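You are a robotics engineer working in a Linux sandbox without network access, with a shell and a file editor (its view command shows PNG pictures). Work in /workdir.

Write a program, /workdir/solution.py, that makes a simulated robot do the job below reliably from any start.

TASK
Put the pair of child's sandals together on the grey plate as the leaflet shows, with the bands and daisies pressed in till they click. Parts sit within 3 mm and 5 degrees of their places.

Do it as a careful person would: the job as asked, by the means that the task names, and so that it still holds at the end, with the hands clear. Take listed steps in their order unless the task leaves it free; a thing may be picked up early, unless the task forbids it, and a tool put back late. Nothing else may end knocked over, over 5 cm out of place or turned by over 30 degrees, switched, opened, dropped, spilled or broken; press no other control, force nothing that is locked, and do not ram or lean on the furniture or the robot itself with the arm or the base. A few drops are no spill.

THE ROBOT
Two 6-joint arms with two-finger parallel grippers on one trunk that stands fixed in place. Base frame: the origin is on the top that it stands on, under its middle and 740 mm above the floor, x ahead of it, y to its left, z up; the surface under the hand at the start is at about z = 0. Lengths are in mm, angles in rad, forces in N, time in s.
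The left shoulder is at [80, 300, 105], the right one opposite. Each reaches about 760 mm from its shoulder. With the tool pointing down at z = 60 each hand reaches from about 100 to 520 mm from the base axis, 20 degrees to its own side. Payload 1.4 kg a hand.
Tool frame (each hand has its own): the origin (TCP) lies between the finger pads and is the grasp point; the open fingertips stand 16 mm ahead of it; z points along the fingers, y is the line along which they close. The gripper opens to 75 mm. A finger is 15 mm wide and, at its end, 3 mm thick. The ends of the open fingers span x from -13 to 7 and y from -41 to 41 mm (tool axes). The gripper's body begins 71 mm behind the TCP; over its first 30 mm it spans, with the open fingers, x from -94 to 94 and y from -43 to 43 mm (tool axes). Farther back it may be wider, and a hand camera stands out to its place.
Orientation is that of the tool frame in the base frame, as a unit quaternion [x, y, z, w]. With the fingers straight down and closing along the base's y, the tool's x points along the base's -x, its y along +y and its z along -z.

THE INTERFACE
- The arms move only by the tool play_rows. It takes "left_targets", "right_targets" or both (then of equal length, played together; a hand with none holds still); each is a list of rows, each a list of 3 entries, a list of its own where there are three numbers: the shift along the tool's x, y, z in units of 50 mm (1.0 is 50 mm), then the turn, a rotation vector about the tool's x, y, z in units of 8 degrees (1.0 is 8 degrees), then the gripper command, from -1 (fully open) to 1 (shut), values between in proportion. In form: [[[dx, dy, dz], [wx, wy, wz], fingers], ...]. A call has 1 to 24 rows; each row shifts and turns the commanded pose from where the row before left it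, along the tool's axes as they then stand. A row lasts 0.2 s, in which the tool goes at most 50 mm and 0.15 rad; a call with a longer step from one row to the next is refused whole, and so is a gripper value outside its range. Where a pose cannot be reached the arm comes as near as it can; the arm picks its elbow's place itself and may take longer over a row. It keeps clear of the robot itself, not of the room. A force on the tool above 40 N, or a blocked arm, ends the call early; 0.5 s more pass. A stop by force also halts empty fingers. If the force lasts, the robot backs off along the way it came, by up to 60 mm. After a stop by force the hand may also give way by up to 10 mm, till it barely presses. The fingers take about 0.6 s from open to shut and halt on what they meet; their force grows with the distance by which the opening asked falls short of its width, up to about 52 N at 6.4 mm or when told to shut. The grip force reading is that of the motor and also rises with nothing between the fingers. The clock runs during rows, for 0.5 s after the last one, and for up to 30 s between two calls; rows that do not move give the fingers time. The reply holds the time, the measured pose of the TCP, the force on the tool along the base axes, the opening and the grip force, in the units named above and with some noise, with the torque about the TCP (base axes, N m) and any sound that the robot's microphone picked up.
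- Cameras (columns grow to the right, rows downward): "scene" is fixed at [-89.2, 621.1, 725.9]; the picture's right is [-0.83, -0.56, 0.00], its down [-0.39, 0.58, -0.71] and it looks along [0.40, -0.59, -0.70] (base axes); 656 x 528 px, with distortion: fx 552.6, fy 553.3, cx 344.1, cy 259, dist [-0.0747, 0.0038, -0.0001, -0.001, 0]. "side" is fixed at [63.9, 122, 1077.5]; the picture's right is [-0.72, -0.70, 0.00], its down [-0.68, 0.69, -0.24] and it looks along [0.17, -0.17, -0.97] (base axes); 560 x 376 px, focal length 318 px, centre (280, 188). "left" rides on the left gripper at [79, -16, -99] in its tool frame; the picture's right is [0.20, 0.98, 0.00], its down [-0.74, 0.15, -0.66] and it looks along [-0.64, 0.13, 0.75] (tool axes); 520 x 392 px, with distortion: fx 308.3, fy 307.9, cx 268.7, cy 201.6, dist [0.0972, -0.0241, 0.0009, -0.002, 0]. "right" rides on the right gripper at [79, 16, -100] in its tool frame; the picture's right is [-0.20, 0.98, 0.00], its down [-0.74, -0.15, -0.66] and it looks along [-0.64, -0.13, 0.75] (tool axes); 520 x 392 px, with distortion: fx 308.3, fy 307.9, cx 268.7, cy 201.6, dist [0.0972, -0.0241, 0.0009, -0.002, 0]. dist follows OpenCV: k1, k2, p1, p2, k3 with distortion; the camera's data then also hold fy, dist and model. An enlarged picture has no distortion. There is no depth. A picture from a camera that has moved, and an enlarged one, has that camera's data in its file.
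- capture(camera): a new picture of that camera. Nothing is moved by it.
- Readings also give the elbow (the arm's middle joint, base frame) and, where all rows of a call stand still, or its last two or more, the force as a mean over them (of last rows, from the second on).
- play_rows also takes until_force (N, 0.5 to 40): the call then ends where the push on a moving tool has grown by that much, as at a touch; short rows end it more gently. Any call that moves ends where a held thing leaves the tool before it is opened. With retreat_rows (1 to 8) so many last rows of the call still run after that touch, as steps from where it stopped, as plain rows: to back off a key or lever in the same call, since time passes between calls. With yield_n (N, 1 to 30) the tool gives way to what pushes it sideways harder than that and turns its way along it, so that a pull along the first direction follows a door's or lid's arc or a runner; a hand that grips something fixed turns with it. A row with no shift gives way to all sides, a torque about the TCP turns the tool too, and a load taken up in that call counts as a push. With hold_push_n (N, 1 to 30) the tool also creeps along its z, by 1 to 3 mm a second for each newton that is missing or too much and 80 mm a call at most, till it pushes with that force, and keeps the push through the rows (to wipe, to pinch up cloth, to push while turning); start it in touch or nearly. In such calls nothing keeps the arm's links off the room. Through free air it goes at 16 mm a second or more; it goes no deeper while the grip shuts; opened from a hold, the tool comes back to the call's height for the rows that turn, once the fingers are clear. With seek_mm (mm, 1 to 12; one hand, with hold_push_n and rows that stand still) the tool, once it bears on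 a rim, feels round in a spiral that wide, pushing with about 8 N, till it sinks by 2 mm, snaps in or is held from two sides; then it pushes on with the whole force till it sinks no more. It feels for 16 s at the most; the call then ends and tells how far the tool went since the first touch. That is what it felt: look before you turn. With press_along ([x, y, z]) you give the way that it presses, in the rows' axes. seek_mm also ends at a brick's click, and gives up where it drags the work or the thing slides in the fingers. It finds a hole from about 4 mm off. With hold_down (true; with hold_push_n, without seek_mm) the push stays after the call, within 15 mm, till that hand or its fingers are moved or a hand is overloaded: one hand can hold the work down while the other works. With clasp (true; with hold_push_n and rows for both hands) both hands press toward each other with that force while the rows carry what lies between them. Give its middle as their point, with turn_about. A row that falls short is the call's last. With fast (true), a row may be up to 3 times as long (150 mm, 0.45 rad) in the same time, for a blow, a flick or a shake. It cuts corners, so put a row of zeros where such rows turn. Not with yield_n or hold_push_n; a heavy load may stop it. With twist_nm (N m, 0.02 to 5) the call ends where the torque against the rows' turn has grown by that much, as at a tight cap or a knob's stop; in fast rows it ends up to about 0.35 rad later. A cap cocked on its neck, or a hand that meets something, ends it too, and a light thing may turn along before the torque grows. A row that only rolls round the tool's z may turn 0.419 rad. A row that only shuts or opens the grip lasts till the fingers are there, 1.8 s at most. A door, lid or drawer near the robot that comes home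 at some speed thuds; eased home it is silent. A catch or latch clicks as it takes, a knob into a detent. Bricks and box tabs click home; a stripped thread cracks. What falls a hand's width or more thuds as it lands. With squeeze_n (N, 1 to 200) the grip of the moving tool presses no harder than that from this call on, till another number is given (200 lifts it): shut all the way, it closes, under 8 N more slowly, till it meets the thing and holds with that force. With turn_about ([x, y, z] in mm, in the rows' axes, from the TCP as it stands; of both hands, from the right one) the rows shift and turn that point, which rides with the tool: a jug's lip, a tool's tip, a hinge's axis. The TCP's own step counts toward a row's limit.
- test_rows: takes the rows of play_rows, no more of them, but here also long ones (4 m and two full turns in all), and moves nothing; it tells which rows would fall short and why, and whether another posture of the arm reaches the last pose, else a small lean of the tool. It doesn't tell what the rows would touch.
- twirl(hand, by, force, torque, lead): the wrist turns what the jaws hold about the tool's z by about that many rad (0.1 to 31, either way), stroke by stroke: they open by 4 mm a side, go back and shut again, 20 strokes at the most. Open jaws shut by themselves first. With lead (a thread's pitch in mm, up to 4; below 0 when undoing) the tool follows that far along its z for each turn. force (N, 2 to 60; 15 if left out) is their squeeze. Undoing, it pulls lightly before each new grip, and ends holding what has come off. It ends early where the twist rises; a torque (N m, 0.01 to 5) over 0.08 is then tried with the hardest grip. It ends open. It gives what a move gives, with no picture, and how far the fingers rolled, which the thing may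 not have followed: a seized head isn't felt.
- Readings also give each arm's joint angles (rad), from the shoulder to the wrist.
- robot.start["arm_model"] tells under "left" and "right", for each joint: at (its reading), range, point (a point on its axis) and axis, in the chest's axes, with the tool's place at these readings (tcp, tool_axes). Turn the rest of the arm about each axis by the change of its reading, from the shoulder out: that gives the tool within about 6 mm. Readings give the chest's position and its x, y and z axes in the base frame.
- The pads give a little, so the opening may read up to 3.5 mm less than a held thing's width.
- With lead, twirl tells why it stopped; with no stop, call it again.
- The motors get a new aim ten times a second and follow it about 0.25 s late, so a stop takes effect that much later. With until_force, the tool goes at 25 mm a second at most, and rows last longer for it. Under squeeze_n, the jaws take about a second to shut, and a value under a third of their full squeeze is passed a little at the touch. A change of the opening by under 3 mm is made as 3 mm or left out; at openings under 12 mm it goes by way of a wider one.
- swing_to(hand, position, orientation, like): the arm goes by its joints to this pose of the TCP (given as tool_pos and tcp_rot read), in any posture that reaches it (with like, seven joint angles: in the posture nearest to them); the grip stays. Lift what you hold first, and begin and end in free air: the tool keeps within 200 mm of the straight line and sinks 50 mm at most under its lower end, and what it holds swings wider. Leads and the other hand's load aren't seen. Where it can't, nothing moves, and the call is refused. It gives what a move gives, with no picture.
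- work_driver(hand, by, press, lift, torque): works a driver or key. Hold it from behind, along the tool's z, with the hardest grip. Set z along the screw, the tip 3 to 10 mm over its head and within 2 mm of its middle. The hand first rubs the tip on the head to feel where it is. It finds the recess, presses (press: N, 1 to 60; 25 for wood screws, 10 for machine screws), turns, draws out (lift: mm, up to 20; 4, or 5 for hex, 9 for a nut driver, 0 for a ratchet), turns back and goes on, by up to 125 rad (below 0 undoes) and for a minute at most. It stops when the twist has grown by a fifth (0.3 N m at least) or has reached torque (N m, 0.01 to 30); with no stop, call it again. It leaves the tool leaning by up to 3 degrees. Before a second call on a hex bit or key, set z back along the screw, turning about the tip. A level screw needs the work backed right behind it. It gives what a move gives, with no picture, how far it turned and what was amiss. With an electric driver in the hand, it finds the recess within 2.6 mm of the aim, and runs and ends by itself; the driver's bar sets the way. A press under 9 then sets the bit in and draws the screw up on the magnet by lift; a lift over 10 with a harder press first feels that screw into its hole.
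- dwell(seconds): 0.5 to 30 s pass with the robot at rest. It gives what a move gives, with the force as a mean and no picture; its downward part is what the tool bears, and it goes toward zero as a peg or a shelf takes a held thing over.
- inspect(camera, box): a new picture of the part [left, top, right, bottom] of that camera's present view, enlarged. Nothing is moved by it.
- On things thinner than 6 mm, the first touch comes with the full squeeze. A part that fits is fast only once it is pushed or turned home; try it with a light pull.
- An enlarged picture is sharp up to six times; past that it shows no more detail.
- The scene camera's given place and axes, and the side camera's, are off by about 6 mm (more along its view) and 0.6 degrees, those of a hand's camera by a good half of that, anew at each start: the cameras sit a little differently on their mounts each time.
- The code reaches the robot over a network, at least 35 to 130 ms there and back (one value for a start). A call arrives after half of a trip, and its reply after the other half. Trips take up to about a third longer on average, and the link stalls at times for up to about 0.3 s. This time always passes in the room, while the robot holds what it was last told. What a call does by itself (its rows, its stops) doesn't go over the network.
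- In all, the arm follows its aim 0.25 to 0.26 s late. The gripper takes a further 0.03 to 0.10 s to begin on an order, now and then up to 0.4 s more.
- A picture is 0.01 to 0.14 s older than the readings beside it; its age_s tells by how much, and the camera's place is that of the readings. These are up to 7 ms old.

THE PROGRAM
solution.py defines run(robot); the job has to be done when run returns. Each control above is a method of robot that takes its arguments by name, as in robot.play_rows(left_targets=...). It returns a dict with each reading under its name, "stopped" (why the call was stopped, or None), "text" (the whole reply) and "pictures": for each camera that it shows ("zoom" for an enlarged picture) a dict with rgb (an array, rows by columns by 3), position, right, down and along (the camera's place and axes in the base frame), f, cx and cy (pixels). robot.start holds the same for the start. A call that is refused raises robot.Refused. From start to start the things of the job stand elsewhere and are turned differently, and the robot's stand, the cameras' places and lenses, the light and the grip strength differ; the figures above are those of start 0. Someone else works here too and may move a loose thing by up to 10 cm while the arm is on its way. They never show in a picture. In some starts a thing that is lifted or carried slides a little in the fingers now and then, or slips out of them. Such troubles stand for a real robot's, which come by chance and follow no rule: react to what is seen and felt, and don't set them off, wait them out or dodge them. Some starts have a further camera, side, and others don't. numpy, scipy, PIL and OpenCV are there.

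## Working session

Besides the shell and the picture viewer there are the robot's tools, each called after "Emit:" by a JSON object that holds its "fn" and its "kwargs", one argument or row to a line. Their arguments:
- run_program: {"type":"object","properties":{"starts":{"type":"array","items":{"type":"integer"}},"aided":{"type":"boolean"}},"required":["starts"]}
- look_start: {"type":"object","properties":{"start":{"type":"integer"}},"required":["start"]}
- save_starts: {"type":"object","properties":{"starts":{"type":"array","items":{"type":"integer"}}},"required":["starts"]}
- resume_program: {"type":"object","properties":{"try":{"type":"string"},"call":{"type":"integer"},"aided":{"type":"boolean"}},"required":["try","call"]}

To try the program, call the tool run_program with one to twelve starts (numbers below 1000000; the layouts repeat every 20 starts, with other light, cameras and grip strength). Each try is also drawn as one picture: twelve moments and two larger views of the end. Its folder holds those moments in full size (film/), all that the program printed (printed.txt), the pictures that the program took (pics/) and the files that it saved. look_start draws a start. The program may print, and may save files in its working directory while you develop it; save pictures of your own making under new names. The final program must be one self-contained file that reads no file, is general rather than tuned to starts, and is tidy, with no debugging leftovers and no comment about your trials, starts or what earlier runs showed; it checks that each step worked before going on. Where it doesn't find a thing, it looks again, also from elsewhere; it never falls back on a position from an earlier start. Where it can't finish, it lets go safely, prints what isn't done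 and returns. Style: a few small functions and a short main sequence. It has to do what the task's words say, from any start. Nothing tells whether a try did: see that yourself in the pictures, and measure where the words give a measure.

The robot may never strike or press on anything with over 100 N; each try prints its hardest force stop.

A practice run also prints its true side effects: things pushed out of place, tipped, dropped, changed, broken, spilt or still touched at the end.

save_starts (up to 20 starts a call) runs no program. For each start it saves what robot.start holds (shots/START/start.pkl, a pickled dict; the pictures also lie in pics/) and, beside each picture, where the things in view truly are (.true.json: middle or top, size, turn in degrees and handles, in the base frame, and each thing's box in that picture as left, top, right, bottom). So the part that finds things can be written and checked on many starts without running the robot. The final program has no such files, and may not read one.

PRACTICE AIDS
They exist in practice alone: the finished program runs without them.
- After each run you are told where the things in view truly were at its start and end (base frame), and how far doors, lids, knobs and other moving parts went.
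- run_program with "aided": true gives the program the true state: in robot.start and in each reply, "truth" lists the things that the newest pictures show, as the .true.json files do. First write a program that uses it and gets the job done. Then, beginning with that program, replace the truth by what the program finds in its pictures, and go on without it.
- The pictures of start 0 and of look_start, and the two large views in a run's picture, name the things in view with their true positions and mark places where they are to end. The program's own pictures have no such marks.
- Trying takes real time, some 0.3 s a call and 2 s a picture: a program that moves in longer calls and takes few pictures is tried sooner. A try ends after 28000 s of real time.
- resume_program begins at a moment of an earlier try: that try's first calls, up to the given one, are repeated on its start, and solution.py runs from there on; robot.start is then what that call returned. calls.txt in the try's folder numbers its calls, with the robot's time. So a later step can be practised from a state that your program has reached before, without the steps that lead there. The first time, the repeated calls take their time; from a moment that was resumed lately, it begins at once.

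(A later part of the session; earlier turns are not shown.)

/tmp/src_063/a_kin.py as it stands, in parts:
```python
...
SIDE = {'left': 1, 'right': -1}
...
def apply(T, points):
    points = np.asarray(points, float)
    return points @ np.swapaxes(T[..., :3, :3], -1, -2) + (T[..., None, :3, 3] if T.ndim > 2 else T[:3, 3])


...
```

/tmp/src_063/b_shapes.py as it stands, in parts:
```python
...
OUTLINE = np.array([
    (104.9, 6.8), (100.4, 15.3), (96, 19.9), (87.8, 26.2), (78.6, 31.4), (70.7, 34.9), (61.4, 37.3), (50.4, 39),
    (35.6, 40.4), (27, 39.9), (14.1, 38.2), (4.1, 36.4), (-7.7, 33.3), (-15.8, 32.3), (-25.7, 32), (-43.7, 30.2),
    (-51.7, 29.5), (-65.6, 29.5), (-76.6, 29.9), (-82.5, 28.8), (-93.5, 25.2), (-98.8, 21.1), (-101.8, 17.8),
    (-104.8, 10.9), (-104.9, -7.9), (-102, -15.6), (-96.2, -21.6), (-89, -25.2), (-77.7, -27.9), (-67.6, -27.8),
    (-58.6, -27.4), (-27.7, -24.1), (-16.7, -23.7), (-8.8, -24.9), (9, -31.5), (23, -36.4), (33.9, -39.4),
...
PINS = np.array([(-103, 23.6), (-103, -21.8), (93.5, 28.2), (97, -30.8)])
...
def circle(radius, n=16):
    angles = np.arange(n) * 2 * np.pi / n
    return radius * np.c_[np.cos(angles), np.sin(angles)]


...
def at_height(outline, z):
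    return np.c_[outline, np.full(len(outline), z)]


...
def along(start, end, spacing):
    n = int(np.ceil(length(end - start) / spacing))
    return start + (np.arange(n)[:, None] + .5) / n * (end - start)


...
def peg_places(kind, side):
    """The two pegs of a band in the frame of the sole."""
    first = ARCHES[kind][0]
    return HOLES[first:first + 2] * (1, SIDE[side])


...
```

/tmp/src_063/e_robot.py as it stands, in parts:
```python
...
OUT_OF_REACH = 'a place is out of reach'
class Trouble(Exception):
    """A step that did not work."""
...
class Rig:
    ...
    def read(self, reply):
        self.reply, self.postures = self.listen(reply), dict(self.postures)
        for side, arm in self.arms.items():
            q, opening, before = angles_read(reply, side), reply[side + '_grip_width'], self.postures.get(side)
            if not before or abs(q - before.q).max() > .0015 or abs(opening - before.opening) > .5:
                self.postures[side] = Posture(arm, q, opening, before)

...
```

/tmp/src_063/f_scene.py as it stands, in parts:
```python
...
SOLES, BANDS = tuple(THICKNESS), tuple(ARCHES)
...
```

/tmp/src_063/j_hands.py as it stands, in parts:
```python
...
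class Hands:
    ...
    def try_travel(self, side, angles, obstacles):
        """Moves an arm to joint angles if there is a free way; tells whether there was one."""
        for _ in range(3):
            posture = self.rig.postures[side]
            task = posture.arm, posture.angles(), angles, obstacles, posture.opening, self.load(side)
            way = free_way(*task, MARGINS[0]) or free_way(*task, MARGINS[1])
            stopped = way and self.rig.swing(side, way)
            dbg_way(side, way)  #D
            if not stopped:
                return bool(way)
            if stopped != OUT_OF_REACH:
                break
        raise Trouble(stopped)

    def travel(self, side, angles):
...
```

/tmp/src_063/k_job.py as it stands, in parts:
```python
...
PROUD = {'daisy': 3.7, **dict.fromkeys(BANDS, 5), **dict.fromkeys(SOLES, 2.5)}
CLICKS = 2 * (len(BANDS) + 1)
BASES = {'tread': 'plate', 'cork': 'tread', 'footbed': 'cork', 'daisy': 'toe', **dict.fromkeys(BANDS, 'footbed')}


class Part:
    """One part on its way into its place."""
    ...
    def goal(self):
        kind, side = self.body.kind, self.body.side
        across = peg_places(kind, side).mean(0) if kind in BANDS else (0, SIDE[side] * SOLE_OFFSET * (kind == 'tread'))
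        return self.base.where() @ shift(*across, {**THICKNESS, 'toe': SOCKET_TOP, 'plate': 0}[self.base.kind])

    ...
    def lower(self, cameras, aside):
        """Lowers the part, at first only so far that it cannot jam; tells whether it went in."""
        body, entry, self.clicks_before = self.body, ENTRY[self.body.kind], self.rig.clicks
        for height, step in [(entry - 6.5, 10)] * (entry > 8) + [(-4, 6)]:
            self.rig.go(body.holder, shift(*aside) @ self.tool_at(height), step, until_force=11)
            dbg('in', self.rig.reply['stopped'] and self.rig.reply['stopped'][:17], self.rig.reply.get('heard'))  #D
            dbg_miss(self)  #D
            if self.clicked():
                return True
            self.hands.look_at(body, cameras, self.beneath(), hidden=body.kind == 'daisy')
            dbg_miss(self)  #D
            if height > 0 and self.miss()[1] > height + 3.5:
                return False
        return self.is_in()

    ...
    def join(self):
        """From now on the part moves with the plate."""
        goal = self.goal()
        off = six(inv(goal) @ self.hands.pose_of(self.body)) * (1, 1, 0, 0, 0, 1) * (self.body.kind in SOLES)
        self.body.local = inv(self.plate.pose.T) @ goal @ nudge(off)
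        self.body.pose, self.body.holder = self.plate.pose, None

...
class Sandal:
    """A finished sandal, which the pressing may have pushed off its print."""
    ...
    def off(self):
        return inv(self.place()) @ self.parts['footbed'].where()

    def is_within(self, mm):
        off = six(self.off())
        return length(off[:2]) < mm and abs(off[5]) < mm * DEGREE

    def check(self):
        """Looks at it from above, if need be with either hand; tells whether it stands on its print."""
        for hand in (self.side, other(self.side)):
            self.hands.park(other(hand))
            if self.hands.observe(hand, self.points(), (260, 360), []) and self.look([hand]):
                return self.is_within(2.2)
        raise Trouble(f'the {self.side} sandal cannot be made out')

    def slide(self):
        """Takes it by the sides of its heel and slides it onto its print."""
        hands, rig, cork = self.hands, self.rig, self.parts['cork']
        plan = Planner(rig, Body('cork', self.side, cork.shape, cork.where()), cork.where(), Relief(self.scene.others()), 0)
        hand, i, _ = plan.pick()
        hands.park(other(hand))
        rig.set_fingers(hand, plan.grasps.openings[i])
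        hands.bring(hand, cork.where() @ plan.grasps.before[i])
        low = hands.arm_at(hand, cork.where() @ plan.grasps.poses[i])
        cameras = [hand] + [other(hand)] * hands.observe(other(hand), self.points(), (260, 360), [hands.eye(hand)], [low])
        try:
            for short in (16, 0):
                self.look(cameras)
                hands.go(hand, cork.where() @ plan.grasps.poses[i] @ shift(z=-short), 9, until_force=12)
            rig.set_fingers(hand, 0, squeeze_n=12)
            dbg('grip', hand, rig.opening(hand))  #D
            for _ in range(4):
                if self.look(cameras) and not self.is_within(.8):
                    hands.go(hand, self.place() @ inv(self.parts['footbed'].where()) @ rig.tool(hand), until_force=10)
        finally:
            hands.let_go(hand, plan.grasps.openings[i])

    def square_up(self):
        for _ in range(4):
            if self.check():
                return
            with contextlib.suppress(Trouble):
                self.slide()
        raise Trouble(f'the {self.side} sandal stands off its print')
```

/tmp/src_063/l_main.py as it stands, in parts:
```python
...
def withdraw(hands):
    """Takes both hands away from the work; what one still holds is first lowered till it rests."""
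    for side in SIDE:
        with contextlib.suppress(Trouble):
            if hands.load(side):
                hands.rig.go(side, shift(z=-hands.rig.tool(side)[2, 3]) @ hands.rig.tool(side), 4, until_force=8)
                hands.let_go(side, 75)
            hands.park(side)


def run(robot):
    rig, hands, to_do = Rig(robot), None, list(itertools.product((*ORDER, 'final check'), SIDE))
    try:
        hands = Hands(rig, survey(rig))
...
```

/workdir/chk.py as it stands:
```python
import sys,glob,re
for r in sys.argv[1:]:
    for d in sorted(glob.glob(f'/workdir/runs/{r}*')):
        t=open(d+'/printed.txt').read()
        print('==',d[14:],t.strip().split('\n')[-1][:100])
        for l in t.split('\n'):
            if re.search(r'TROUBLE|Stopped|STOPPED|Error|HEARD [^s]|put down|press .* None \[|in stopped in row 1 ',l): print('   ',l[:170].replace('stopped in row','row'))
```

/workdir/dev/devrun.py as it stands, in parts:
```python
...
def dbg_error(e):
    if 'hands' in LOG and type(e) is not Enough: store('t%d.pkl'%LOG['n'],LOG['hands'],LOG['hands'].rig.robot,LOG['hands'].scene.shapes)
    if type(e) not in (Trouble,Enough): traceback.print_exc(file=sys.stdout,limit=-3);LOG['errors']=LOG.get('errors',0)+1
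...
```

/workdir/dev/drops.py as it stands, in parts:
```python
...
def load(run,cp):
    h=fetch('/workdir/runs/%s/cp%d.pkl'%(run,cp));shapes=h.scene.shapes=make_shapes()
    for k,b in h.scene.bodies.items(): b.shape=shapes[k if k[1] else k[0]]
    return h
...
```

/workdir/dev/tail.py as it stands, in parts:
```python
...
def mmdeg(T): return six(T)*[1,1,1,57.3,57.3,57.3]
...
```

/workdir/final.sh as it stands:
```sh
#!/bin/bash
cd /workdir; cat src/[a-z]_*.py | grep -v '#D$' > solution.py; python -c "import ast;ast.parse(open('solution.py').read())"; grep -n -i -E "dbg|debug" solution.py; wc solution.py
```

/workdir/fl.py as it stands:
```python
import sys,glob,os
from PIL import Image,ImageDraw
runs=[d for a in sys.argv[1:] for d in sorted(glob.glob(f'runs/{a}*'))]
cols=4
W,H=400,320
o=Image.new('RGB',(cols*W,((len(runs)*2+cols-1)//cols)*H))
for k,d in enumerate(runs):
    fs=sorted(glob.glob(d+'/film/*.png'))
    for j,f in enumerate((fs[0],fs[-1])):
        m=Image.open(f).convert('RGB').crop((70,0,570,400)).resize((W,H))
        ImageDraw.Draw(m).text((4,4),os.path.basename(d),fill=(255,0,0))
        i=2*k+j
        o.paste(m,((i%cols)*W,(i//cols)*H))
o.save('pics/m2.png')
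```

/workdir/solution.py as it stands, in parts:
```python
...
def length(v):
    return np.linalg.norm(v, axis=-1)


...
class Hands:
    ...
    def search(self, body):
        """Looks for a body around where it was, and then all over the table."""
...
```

```bash
cd /workdir; python chk.py 063 | cut -c1-150; python fl.py 063; ./final.sh; cp solution.py dev/final_063.py
```

```text
== 063_start121 clicks 8 troubles 1 errors 0 heard []
    [105] TROUBLE row 4 (left hand): the held thing left the tool; the commanded pose is now the measured one None
== 063_start123 clicks 8 troubles 1 errors 0 heard []
    [731] TROUBLE a place is out of reach None
== 063_start124 clicks 8 troubles 0 errors 0 heard []
== 063_start125 clicks 8 troubles 1 errors 0 heard []
    [499] in row 1  None
    [762] TROUBLE it is not where it should be None
== 063_start126 clicks 8 troubles 1 errors 0 heard []
    [446] TROUBLE it is not where it should be None
== 063_start128 clicks 8 troubles 0 errors 0 heard []
    [423] put down [ 310. -323.   16.    0.    0.  -92.]
== 063_start129 clicks 8 troubles 0 errors 0 heard []
    [894] put down [400. 310.  14. -35.  -5. -40.]
== 063_start131 clicks 8 troubles 0 errors 0 heard []
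== 063_start132 clicks 8 troubles 2 errors 0 heard []
    [105] TROUBLE row 18 (right hand): the held thing left the tool; the commanded pose is now the measured one None
    [296] TROUBLE it is not where it should be None
== 063_start135 clicks 8 troubles 0 errors 0 heard []
== 063_start147 clicks 8 troubles 1 errors 0 heard []
    [218] TROUBLE row 6 (left hand): the held thing left the tool; the commanded pose is now the measured one None
== 063_start149 clicks 8 troubles 0 errors 0 heard []
    [582] press left [ 0.3  -0.28  1.  ] 11.3 20 row 16 None [ 4.43 -0.46 -4.54 -1.24 -4.05 -0.25] [-2.0, 2.1, 4.7]
    [915] put down [400. 310.  14. -34.  -6. -42.]
  2185  13279 112329 solution.py
```

View /workdir/pics/m2.png

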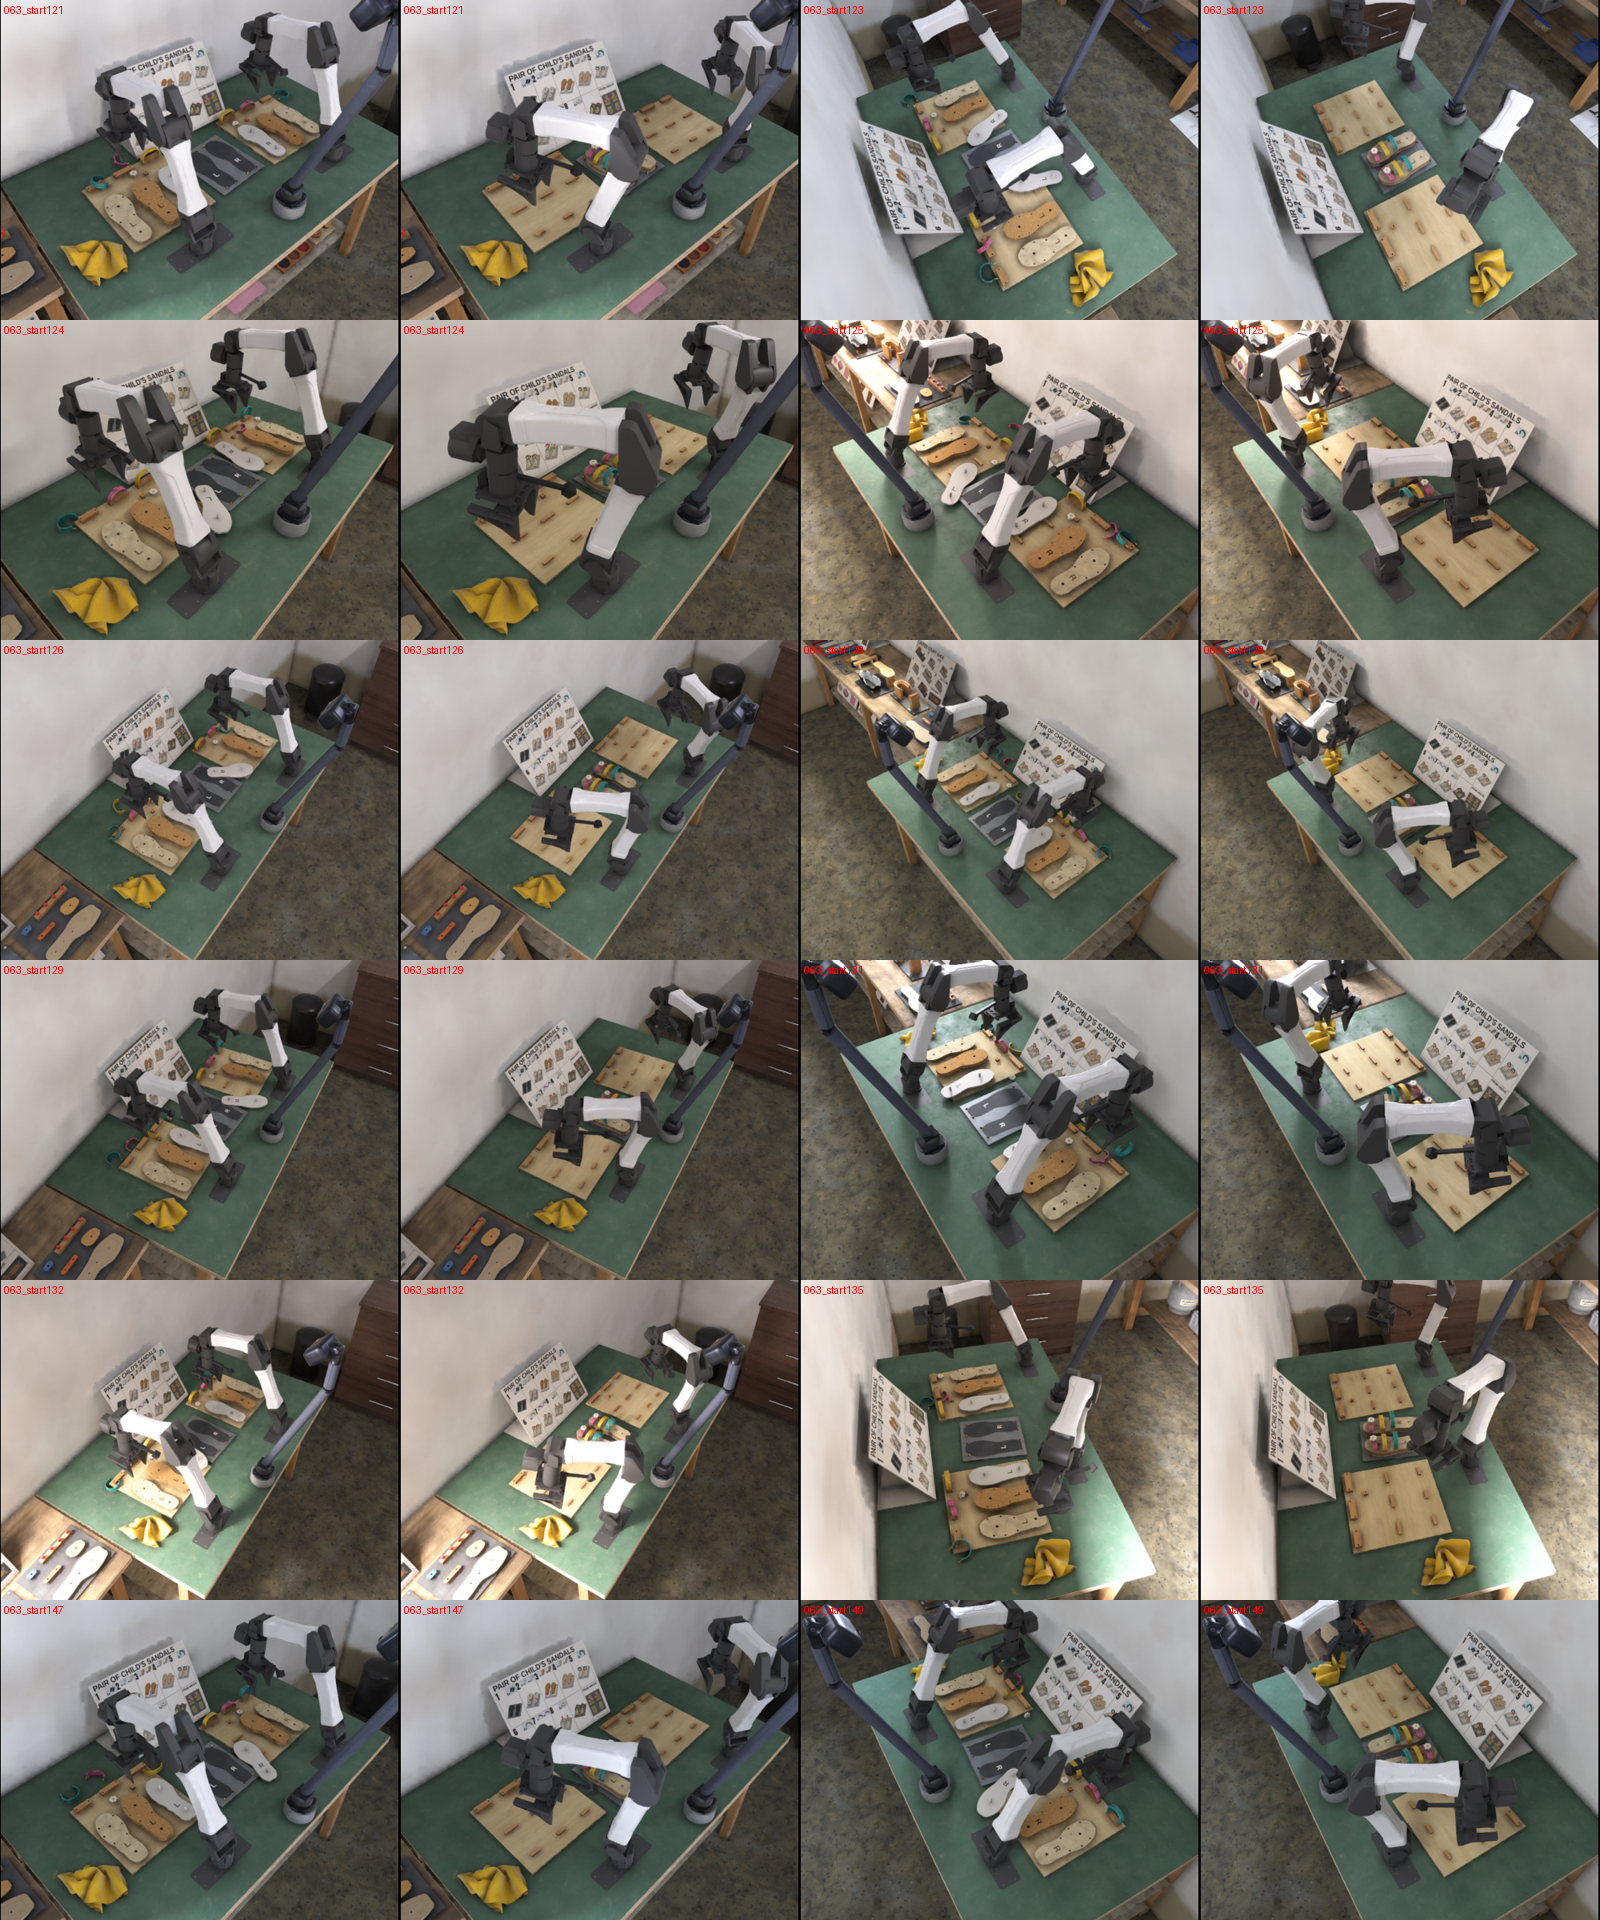

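```bash
cd /workdir && ls runs/063_start128 | grep -v pkl | grep -v "^r[0-9]" | tr '\n' ' '; cat > /tmp/z.py <<'E'
import glob,re,numpy as np
rows=[]
for d in sorted(glob.glob('/workdir/runs/0[56]3_*')):
    t=open(d+'/printed.txt').read();out=[]
    for side in ('left','right'):
        m=re.findall(r'SANDAL %s .*?\] \[(.*?)\]'%side,t)
        if not m: continue
        v=np.array(m[-1].split(),float);a=np.radians(v[5])
        out.append((np.hypot(v[0],v[1]),np.hypot(v[0],v[1]+72*a),v[0],v[1]*(1 if side=='left' else -1),v[5]*(1 if side=='left' else -1)));rows.append(out[-1])
    print(d[14:],np.round(out,1)[:,:2].tolist() if out else '')
print(np.mean(rows,0).round(2),np.std(rows,0).round(2))
E
python /tmp/z.py; grep -n -A12 "def plate_shape" src/b_shapes.py
```

```text
calls.txt film film.png pics printed.txt solution.py 053_start100 
053_start101 
053_start102 
053_start103 
053_start104 
053_start106 
053_start107 
053_start108 
053_start110 
053_start112 
053_start113 
053_start115 
063_start121 [[1.3, 1.6], [1.9, 2.8]]
063_start123 [[1.5, 1.5], [1.1, 1.5]]
063_start124 [[1.0, 1.0], [0.4, 0.5]]
063_start125 [[1.3, 2.0], [1.3, 1.8]]
063_start126 [[0.6, 1.3], [0.1, 0.4]]
063_start128 [[2.1, 2.9], [1.7, 2.1]]
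063_start129 [[1.7, 1.7], [1.9, 1.9]]
063_start131 [[2.0, 2.0], [1.5, 1.4]]
063_start132 [[1.7, 1.8], [1.2, 2.3]]
063_start135 [[1.6, 2.1], [0.5, 0.3]]
063_start147 [[1.3, 1.5], [1.3, 1.2]]
063_start149 [[1.9, 2.7], [1.4, 1.3]]
[ 1.35  1.65 -1.17  0.06  0.41] [0.5  0.67 0.54 0.64 0.42]
167:def plate_shape():
168-    slab = prism(rectangle(-117.2, 117.2, -99.1, 99.1), -PLATE_TOP, 0)
169-    prints = np.vstack([painted_rim((OUTLINE + (0, SOLE_OFFSET)) * (1, s), 0, 4) for s in (1, -1)])
170-    pins = [spindle((pin + (0, SOLE_OFFSET)) * (1, s), [(3.7, 0), (3.5, 4), (1, 8)]) for pin in PINS for s in (1, -1)]
171-    shape = Shape([slab] + pins, 4, [('dark', prints), ('grey', Shape([slab], 6).edges())])
172-    return shape
173-
174-
175-def board_shape(side):
176-    """A parts board with its rails and holders, in the frame of the cork platform that lies on it."""
177-    blocks = [(-113, 197, -149, 151, 8), (120, 133, -56, -43, 21)]
178-    blocks += [(169, 188, y0, y1, 22) for y0, y1 in ((80, 138), (-30, 41), (-144, -66))]
179-    blocks += [(x, x + 9, y - half, y + half, RAIL_TOP) for y in (-100, 0, 100) for x, half in ((-74, 16), (41, 25))]
```

```bash
cd /workdir && cat > /tmp/z2.py <<'E'
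import glob,re,numpy as np
R={}
for d in sorted(glob.glob('/workdir/runs/063_*')):
    t=open(d+'/printed.txt').read()
    for blk in t.split('== checkpoint')[1:]:
        kind,side=re.search(r"'(\w+)', '(\w+)'",blk).groups()
        m=re.findall(r'miss \[(.*?)\]',blk);v=np.array(m[-1].split(),float);s=1 if side=='left' else -1
        R.setdefault(kind,[]).append((v[0],v[1]*s,v[5]*s))
        for sd,m in re.findall(r'SANDAL (\w+) .*?\] \[(.*?)\]',blk):
            v=np.array(m.split(),float);s=1 if sd=='left' else -1;R.setdefault('end '+sd,[]).append((v[0],v[1]*s,v[5]*s))
for k,v in R.items(): print(k,np.mean(v,0).round(2),np.std(v,0).round(2))
E
python /tmp/z2.py; grep -n "^PINS" -A2 src/b_shapes.py; python - <<'E'
import sys;sys.path.insert(0,'/workdir')
from solution import *
for p in PINS: print(p, length(np.vstack([along(a,b,.2) for a,b in zip(OUTLINE,np.roll(OUTLINE,1,0))])-p).min().round(1))
E
```

```text
tread [-0.9   0.21  0.24] [0.65 0.7  0.25]
cork [-0.48  0.18  0.28] [0.35 0.36 0.19]
footbed [-0.16 -0.15 -0.01] [0.42 0.34 0.18]
instep [-0.06 -0.04 -0.15] [0.31 0.57 0.31]
middle [0.02 0.08 0.03] [0.24 0.38 0.25]
toe [-0.02 -0.14 -0.02] [0.17 0.96 0.32]
daisy [-0.01  0.04  0.16] [0.3  0.31 0.65]
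end left [-1.33  0.07  0.32] [0.39 0.67 0.49]
end right [-1.02  0.05  0.51] [0.62 0.59 0.3 ]
14:PINS = np.array([(-103, 23.6), (-103, -21.8), (93.5, 28.2), (97, -30.8)])
15-THICKNESS = {'tread': 6.1, 'cork': 14., 'footbed': 5.}
16-PLATE_TOP, SOLE_OFFSET, RAIL_TOP = 8., 49.1, 16.
[-103.    23.6] 4.8
[-103.   -21.8] 5.0
[93.5 28.2] 5.1
[ 97.  -30.8] 4.2
```

```bash
cd /workdir && python - <<'E'
p='src/k_job.py';s=open(p).read()
old="""        for height, step in [(entry - 6.5, 10)] * (entry > 8) + [(-4, 6)]:
"""
assert old in s
s=s.replace(old,"""        aside = aside + self.goal()[:2, 0] * TREAD_CREEP * (body.kind == 'tread')
"""+old)
s=s.replace("CLICKS = 2 * (len(BANDS) + 1)\n","CLICKS = 2 * (len(BANDS) + 1)\nTREAD_CREEP = .6  # so far the soft arm draws a tread back while it pushes it down\n")
old=s[s.index("    def is_within(self, mm):"):s.index("    def check(self):")]
s=s.replace(old,'''    def is_within(self, mm):
        """Whether no part is farther from its place on the plate, from the middle of the soles to the toe band."""
        middles = at_height(np.array([(0, 0), peg_places('toe', self.side).mean(0)]), 0)
        return length(apply(self.off(), middles) - middles).max() < mm

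''')
s=s.replace("return self.is_within(2.2)","return self.is_within(2.3)").replace("not self.is_within(.8)","not self.is_within(1)")
open(p,'w').write(s)
E
./build.sh dev/tail.py dev/devrun.py; grep -n -A4 "^def at_height" src/*.py; python - <<'E'
import sys; sys.path[:0]=['/workdir','/workdir/dev']
from drops import *
h=load('053_start104',850);s=Sandal(h,'left');print(mmdeg(s.off()).round(2),[s.is_within(m) for m in (.3,1,1.5,2.3)],peg_places('toe','left').mean(0))
p=Part(h,'tread','left');print((0,0)+p.goal()[:2,0]*TREAD_CREEP*True, circle(1.3,4)[1]+p.goal()[:2,0]*TREAD_CREEP*False)
E
grep -B3 -A3 "^\[731\] TROUBLE" runs/063_start123/printed.txt | cut -c1-200; sed -n '/^\[731\] TROUBLE/,+14p' runs/063_start123/printed.txt | cut -c1-170
```

```text
src/b_shapes.py:34:def at_height(outline, z):
src/b_shapes.py-35-    return np.c_[outline, np.full(len(outline), z)]
src/b_shapes.py-36-
src/b_shapes.py-37-
src/b_shapes.py-38-def prism(outline, bottom, top):
[-1.14 -0.96 -0.   -0.    0.   -0.14] [np.False_, np.False_, np.False_, np.True_] [72.45 -2.05]
[0.6  0.01] [0.  1.3]
[729] way left 2
[730] SHORT ['left hand out of reach, approached as far as the arm can: row 1 (row 1: the arm would meet the other arm; short by 20.0 mm and 0.122 rad)']
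[731] SHORT ['left hand out of reach, approached as far as the arm can: row 1 (row 1: the arm would meet the other arm; short by 19.0 mm and 0.122 rad)']
[731] TROUBLE a place is out of reach None
[735] way left 2
[743]  refine 124 toe 0.93/126 [-2.0, 1.3, 0.1, 0.4, 0.2, 0.4]
[749] way left 2
[731] TROUBLE a place is out of reach None
[735] way left 2
[743]  refine 124 toe 0.93/126 [-2.0, 1.3, 0.1, 0.4, 0.2, 0.4]
[749] way left 2
[751]  refine 125 toe 0.94/148 [-1.0, 1.4, -0.2, -0.3, 0.0, 0.2] | footbed 0.96/130 [-1.6, 0.5, 0.3, 0.2, 0.4, -0.1] | instep 0.90/102  | middle 0.94/236 
[751]    miss [ 2.9  0.7 34.   1.  -0.5  0.9] 3.6
[755]  refine 126 toe 0.94/141 [-0.2, 0.1, 0.3, 0.0, 0.1, -0.2] | footbed 0.94/114 [0.1, -0.4, 0.2, 0.0, 0.1, 0.1] | instep 0.83/64  | middle 0.96/253 
[755]    miss [ 0.1  0.5 20.6  0.3 -0.2  0. ] 0.6
[759]  refine 127 toe 0.96/144 [-0.3, 0.2, 0.1, -0.1, 0.0, 0.1] | footbed 0.91/92 [-0.2, -0.0, -0.0, 0.0, 0.0, -0.0] | instep 0.75/48  | middle 0.95/257 
[759]    miss [-0.3 -0.5 15.5  0.2 -0.1 -0.1] 0.5
[763] in None None
[763]    miss [-0.1  0.2  5.8 -0.2 -0.1  0.1] 0.2
[765]  refine 128 toe 0.94/128 [-0.0, 0.2, -0.1, 0.1, 0.2, -0.0] | footbed 0.86/92 [0.1, 0.1, 0.0, -0.1, -0.1, 0.0] | instep 0.80/44  | middle 0.93/248 
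[765]    miss [-0.   0.2  5.5 -0.4 -0.3  0.1] 0.1
[767] in None None
```

```bash
cd /workdir && grep -B12 "^\[730\] SHORT" runs/063_start123/printed.txt | cut -c1-170; grep -c SHORT runs/063_*/printed.txt | grep -v ":0"; grep -h "way .* None" runs/063_*/printed.txt | wc -l; sed -n 1,40p src/a_kin.py
```

```text
[706] press left [ 0.36 -0.19  1.  ] 6.8 20 stopped in row 14 snap [-0.09  0.52 -2.16 -0.56 -1.08 -0.13] [-4.8, 1.5, 3.1]
[709]  refine 120 toe 0.98/150 [1.0, 0.4, -1.1, -0.1, -0.1, 0.2] | footbed 0.95/49 [1.0, 0.1, 0.0, 0.0, 0.0, 0.2] | instep 0.47/4  | middle 0.96/106 
[709]    miss [-0.   0.3 -0.7  0.3 -0.   0. ] 0.4
== checkpoint 708 (11, 'toe', 'right') t=821
[709] pick toe right right [ 0.   0.  21.7] 16.0 tilt 15.0 at [ 494. -207.   22.    0.   -0. -180.] skew [0. 0. 0.] cost 0.4
[715]  refine 121 toe 0.97/139 [1.0, -0.7, -1.4, 0.4, 0.2, 0.0]
[718]  refine 122 toe 0.97/136 [-0.4, 0.5, 0.2, 0.3, 0.1, 0.2]
[720] closed in [0.37 0.76 0.24 0.18 0.23 0.2 ] None
[722] grip right width 15.1 for 16.0 force 28.0
[725]  refine 123 toe 0.96/73 [0.1, 0.5, 1.8, -0.8, 0.1, -0.0]
[729] SHORT ['left hand out of reach, approached as far as the arm can: row 18 (row 18: the arm would meet the other arm; short by 15.0 mm and 0.087 rad)']
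[729] way left 2
[730] SHORT ['left hand out of reach, approached as far as the arm can: row 1 (row 1: the arm would meet the other arm; short by 20.0 mm and 0.122 rad)']
runs/063_start123/printed.txt:3
3
"""Puts the pair of child's sandals together on the plate, in the order of the leaflet."""
import contextlib
import functools
import itertools

import cv2
import numpy as np
from scipy.ndimage import gaussian_filter1d
from scipy.sparse.csgraph import dijkstra
from scipy.spatial import ConvexHull, cKDTree
from scipy.spatial.transform import Rotation

# ---------------------------------------------------------------- poses (4 x 4 matrices, mm and rad)

SIDE = {'left': 1, 'right': -1}
DEGREE = np.pi / 180


def frame(rotation=np.eye(3), position=(0, 0, 0)):
    rotation, position = np.asarray(rotation), np.asarray(position)
    T = np.zeros(np.broadcast_shapes(rotation.shape[:-2], position.shape[:-1]) + (4, 4))
    T[..., :3, :3], T[..., :3, 3], T[..., 3, 3] = rotation, position, 1
    return T


def shift(x=0., y=0., z=0.):
    return frame(position=np.stack(np.broadcast_arrays(x, y, z), -1))


def turn(axis, angle):
    i, j = {'x': (1, 2), 'y': (2, 0), 'z': (0, 1)}[axis]
    T = np.zeros(np.shape(angle) + (4, 4)) + np.eye(4)
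    T[..., i, i] = T[..., j, j] = np.cos(angle)
    T[..., j, i] = np.sin(angle)
    T[..., i, j] = -T[..., j, i]
    return T


def inv(T):
    R = np.swapaxes(T[..., :3, :3], -1, -2)
```

```bash
cd /workdir && python - <<'E'
p='src/j_hands.py';s=open(p).read()
old="""            if stopped != OUT_OF_REACH:
                break
        raise Trouble(stopped)
"""
assert old in s
s=s.replace(old,"""            if stopped != OUT_OF_REACH:
                raise Trouble(stopped)
        return False
""").replace("tells whether there was one.","tells whether it got there.")
open(p,'w').write(s)
p='src/l_main.py';s=open(p).read()
a=s.index("        for side in SIDE:\n            Sandal(")
s=s[:a]+"""        for side in SIDE:
            with contextlib.suppress(Trouble):
                Sandal(hands, side).square_up()
                to_do.remove(('final check', side))
    except Exception as error:
        dbg_error(error)  #D
        print(f'Stopped: {error}.')
    if hands:
        withdraw(hands)
    print('Not done: ' + ', '.join(f'{side} {kind}' for kind, side in to_do) if to_do else 'Both sandals are put together.')
"""
open(p,'w').write(s)
E
./build.sh dev/tail.py dev/devrun.py; tail -32 src/l_main.py
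```

```text
        print('A band or a daisy may have come loose again.')


def withdraw(hands):
    """Takes both hands away from the work; what one still holds is first lowered till it rests."""
    for side in SIDE:
        with contextlib.suppress(Trouble):
            if hands.load(side):
                hands.rig.go(side, shift(z=-hands.rig.tool(side)[2, 3]) @ hands.rig.tool(side), 4, until_force=8)
                hands.let_go(side, 75)
            hands.park(side)


def run(robot):
    rig, hands, to_do = Rig(robot), None, list(itertools.product((*ORDER, 'final check'), SIDE))
    try:
        hands = Hands(rig, survey(rig))
        for part in in_order(hands):
            dbg_part(part)  #D
            part.assemble()
            to_do.remove((part.body.kind, part.body.side))
        make_fast(hands)
        for side in SIDE:
            with contextlib.suppress(Trouble):
                Sandal(hands, side).square_up()
                to_do.remove(('final check', side))
    except Exception as error:
        dbg_error(error)  #D
        print(f'Stopped: {error}.')
    if hands:
        withdraw(hands)
    print('Not done: ' + ', '.join(f'{side} {kind}' for kind, side in to_do) if to_do else 'Both sandals are put together.')
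```

Emit:
{"fn": "run_program", "kwargs": {
  "starts": [133,134,136,137,138,139,140,141,142,148,150,169]
}}

```text
start 133: the program ran to its end; ended at 1265 s after 986 calls; force stops 0; side effects: none; picture: runs/064_start133/film.png
truly, at the start (base frame, mm): sandal assembly plate middle [269.0, 27.0, 8.0], turned -95.0 degrees; left sandal tread middle [264.0, 206.0, 29.0], turned 0.0 degrees; left cork platform middle [265.0, 306.0, 23.0], turned 0.0 degrees; left footbed middle [265.0, 406.0, 19.0], turned 0.0 degrees; right sandal tread middle [260.0, -164.0, 29.0], turned 0.0 degrees; right cork platform middle [260.0, -264.0, 23.0], turned 0.0 degrees; right footbed middle [259.0, -364.0, 19.0], turned 0.0 degrees; instep band middle [443.0, 415.0, 40.0], turned 0.0 degrees; middle band middle [442.0, 200.0, 32.0], turned 0.0 degrees; left toe band middle [465.0, 310.0, 19.0], turned -9.0 degrees; daisy stud middle [398.0, 300.0, 15.0], turned -11.0 degrees; instep band middle [497.0, -394.0, 8.0], turned -28.0 degrees; middle band middle [438.0, -161.0, 32.0], turned 0.0 degrees; right toe band middle [502.0, -189.0, 8.0], turned 163.0 degrees; daisy stud middle [387.0, -215.0, 21.0], turned -90.0 degrees; left sandal parts board middle [307.0, 306.0, 11.0], turned -90.0 degrees
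truly, at the end (base frame, mm): sandal assembly plate middle [269.0, 27.0, 8.0], turned -95.0 degrees; left sandal tread middle [272.0, 77.0, 21.0], turned -5.0 degrees; left cork platform middle [273.0, 77.0, 21.0], turned -5.0 degrees; left footbed middle [273.0, 77.0, 31.0], turned -5.0 degrees; right sandal tread middle [264.0, -24.0, 21.0], turned -6.0 degrees; right cork platform middle [264.0, -24.0, 21.0], turned -5.0 degrees; right footbed middle [264.0, -24.0, 31.0], turned -5.0 degrees; instep band middle [267.0, 81.0, 51.0], turned -5.0 degrees; middle band middle [306.0, 74.0, 43.0], turned 175.0 degrees; left toe band middle [345.0, 68.0, 42.0], turned 175.0 degrees; daisy stud middle [345.0, 68.0, 64.0], turned 85.0 degrees; instep band middle [257.0, -27.0, 51.0], turned -5.0 degrees; middle band middle [297.0, -27.0, 43.0], turned -5.0 degrees; right toe band middle [336.0, -29.0, 42.0], turned 175.0 degrees; daisy stud middle [336.0, -29.0, 64.0], turned -36.0 degrees; left sandal parts board middle [307.0, 306.0, 11.0], turned -90.0 degrees
 0.1] | footbed 0.75/30 [-0.1, 0.1, 0.4, -0.1, 0.0, 0.1] | instep 0.50/0  | middle 0.97/86  | toe 0.93/37 
[969] over [ 1.14 -1.97 -0.65 -0.03 -0.   -0.23] [0.9, 1.5, 1.8]
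[970] HEARD snap
[970] press right [0.3  0.32 1.  ] 0.0 20 stopped in row 16 snap [-0.   -0.31 -1.72  1.03 -1.31 -0.09] [-3.8, -3.1, 2.1]
[973]  refine 161 daisy 0.92/116 [0.4, -1.2, -1.4, 0.2, -0.1, -0.1] | footbed 0.84/35 [0.7, -0.7, -0.5, 0.0, 0.0, -0.1] | instep 0.50/0  | middle 0.96/84  | toe 0.93/38 
[973]    miss [ 0.   0.  -0.3 -0.2 -0.3 -0.3] 0.0
[978]  refine 162 plate 0.91/82 [0.0, 0.0, 0.0, 0.0, 0.0, 0.0] | footbed 0.70/82 [0.0, 0.0, 0.0, 0.0, 0.0, 0.0] | instep 0.75/104  | middle 0.57/88  | toe 0.81/93 
[978] SANDAL left ['left'] [-1.4  0.2  0.   0.  -0.   0.4]
[984]  refine 163 plate 0.91/70 [0.0, 0.0, 0.0, 0.0, 0.0, 0.0] | footbed 0.98/140 [0.0, 0.0, 0.0, 0.0, 0.0, 0.0] | instep 0.76/89  | middle 0.84/132  | toe 0.89/90 
[984] SANDAL right ['right'] [ 0.  -1.2  0.   0.  -0.  -0.2]
Both sandals are put together.
.                                                                                                                                                                                                                                                                                                                                                                                                                                                                                                                                                                                                                                                                                                                                                                                                                                                                                                                                                                                                                                                                                                                                                                                                                                                                                                                                                                                                                                                                                                          
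clicks 8 troubles 1 errors 0 heard []

start 134: the program ran to its end; ended at 1240 s after 1015 calls; force stops 0; side effects: none; picture: runs/064_start134/film.png
truly, at the start (base frame, mm): sandal assembly plate middle [257.0, 34.0, 8.0], turned -94.0 degrees; left sandal tread middle [208.0, 158.0, 25.0], turned -163.0 degrees; left cork platform middle [273.0, 307.0, 23.0], turned 0.0 degrees; left footbed middle [273.0, 407.0, 19.0], turned 0.0 degrees; right sandal tread middle [222.0, -133.0, 25.0], turned -22.0 degrees; right cork platform middle [256.0, -272.0, 23.0], turned -1.0 degrees; right footbed middle [255.0, -372.0, 19.0], turned -1.0 degrees; instep band middle [451.0, 418.0, 40.0], turned 0.0 degrees; middle band middle [435.0, 113.0, 8.0], turned 17.0 degrees; left toe band middle [489.0, 341.0, 21.0], turned 180.0 degrees; daisy stud middle [422.0, 311.0, 15.0], turned -135.0 degrees; instep band middle [455.0, -385.0, 21.0], turned 179.0 degrees; middle band middle [435.0, -170.0, 32.0], turned -1.0 degrees; right toe band middle [434.0, -279.0, 31.0], turned -1.0 degrees; daisy stud middle [383.0, -184.0, 15.0], turned 53.0 degrees; left sandal parts board middle [315.0, 308.0, 11.0], turned -90.0 degrees
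truly, at the end (base frame, mm): sandal assembly plate middle [257.0, 34.0, 8.0], turned -94.0 degrees; left sandal tread middle [261.0, 83.0, 21.0], turned -4.0 degrees; left cork platform middle [261.0, 83.0, 21.0], turned -5.0 degrees; left footbed middle [261.0, 83.0, 31.0], turned -5.0 degrees; right sandal tread middle [253.0, -15.0, 21.0], turned -4.0 degrees; right cork platform middle [253.0, -15.0, 21.0], turned -5.0 degrees; right footbed middle [253.0, -15.0, 31.0], turned -5.0 degrees; instep band middle [255.0, 88.0, 51.0], turned -4.0 degrees; middle band middle [294.0, 81.0, 43.0], turned 175.0 degrees; left toe band middle [333.0, 76.0, 42.0], turned -5.0 degrees; daisy stud middle [333.0, 76.0, 64.0], turned -154.0 degrees; instep band middle [246.0, -18.0, 51.0], turned 176.0 degrees; middle band middle [286.0, -18.0, 43.0], turned 176.0 degrees; right toe band middle [325.0, -19.0, 42.0], turned 176.0 degrees; daisy stud middle [325.0, -19.0, 64.0], turned 86.0 degrees; left sandal parts board middle [315.0, 308.0, 11.0], turned -90.0 degrees
 footbed 0.37/13 [-0.3, 0.4, 0.1, -0.1, -0.0, 0.1] | instep 0.50/0  | middle 0.97/84  | toe 0.93/35 
[998] over [-0.24 -1.21  0.15  0.05 -0.14 -0.23] [0.0, 0.5, 1.0]
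[999] HEARD snap
[999] press right [0.25 0.33 1.  ] 0.0 20 stopped in row 15 snap [-0.67 -1.38 -2.41  1.08 -0.93 -0.19] [-4.1, -3.1, 2.8]
[1002]  refine 165 daisy 0.94/120 [0.6, -0.3, -0.6, 0.0, -0.1, 0.2] | footbed 0.71/31 [0.6, -0.4, -0.0, -0.1, 0.1, 0.0] | instep 0.50/0  | middle 0.94/84  | toe 0.93/38 
[1002]    miss [ 0.   0.2  0.1 -0.9 -0.1  0.6] 0.2
[1007]  refine 166 plate 0.96/85 [0.0, 0.0, 0.0, 0.0, 0.0, 0.0] | footbed 0.69/101 [0.0, 0.0, 0.0, 0.0, 0.0, 0.0] | instep 0.77/105  | middle 0.91/144  | toe 0.86/93 
[1007] SANDAL left ['left'] [-0.8  0.   0.   0.  -0.   0. ]
[1013]  refine 167 plate 0.94/64 [0.0, 0.0, 0.0, 0.0, 0.0, 0.0] | footbed 0.79/39 [0.0, 0.0, 0.0, 0.0, 0.0, 0.0] | instep 0.77/77  | middle 0.93/116  | toe 0.87/82 
[1013] SANDAL right ['right'] [-0.5  0.5 -0.  -0.  -0.  -0.5]
Both sandals are put together.
.                                                                                                                                                                                                                                                                                                                                                                                                                                                                                                                                                                                                                                                                                                                                                                                                                                                                                                                                                                                                                                                                                                                                                                                                                                                                                                                                                                                                                                                                                                          
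clicks 8 troubles 2 errors 0 heard []

start 136: the program ran to its end; ended at 1460 s after 1116 calls; force stops 0; side effects: none; picture: runs/064_start136/film.png
truly, at the start (base frame, mm): sandal assembly plate middle [280.0, 75.0, 8.0], turned -90.0 degrees; left sandal tread middle [273.0, 257.0, 29.0], turned 0.0 degrees; left cork platform middle [273.0, 357.0, 23.0], turned 0.0 degrees; left footbed middle [273.0, 457.0, 19.0], turned 0.0 degrees; right sandal tread middle [196.0, -82.0, 26.0], turned -172.0 degrees; right cork platform middle [273.0, -207.0, 23.0], turned 0.0 degrees; right footbed middle [273.0, -307.0, 19.0], turned 0.0 degrees; instep band middle [431.0, 548.0, 8.0], turned 102.0 degrees; middle band middle [437.0, 231.0, 16.0], turned 83.0 degrees; left toe band middle [487.0, 351.0, 9.0], turned -104.0 degrees; daisy stud middle [411.0, 362.0, 15.0], turned -34.0 degrees; instep band middle [446.0, -359.0, 20.0], turned 74.0 degrees; middle band middle [451.0, -103.0, 32.0], turned 0.0 degrees; right toe band middle [465.0, -242.0, 22.0], turned -19.0 degrees; daisy stud middle [355.0, -81.0, 15.0], turned -132.0 degrees; left sandal parts board middle [315.0, 358.0, 11.0], turned -90.0 degrees
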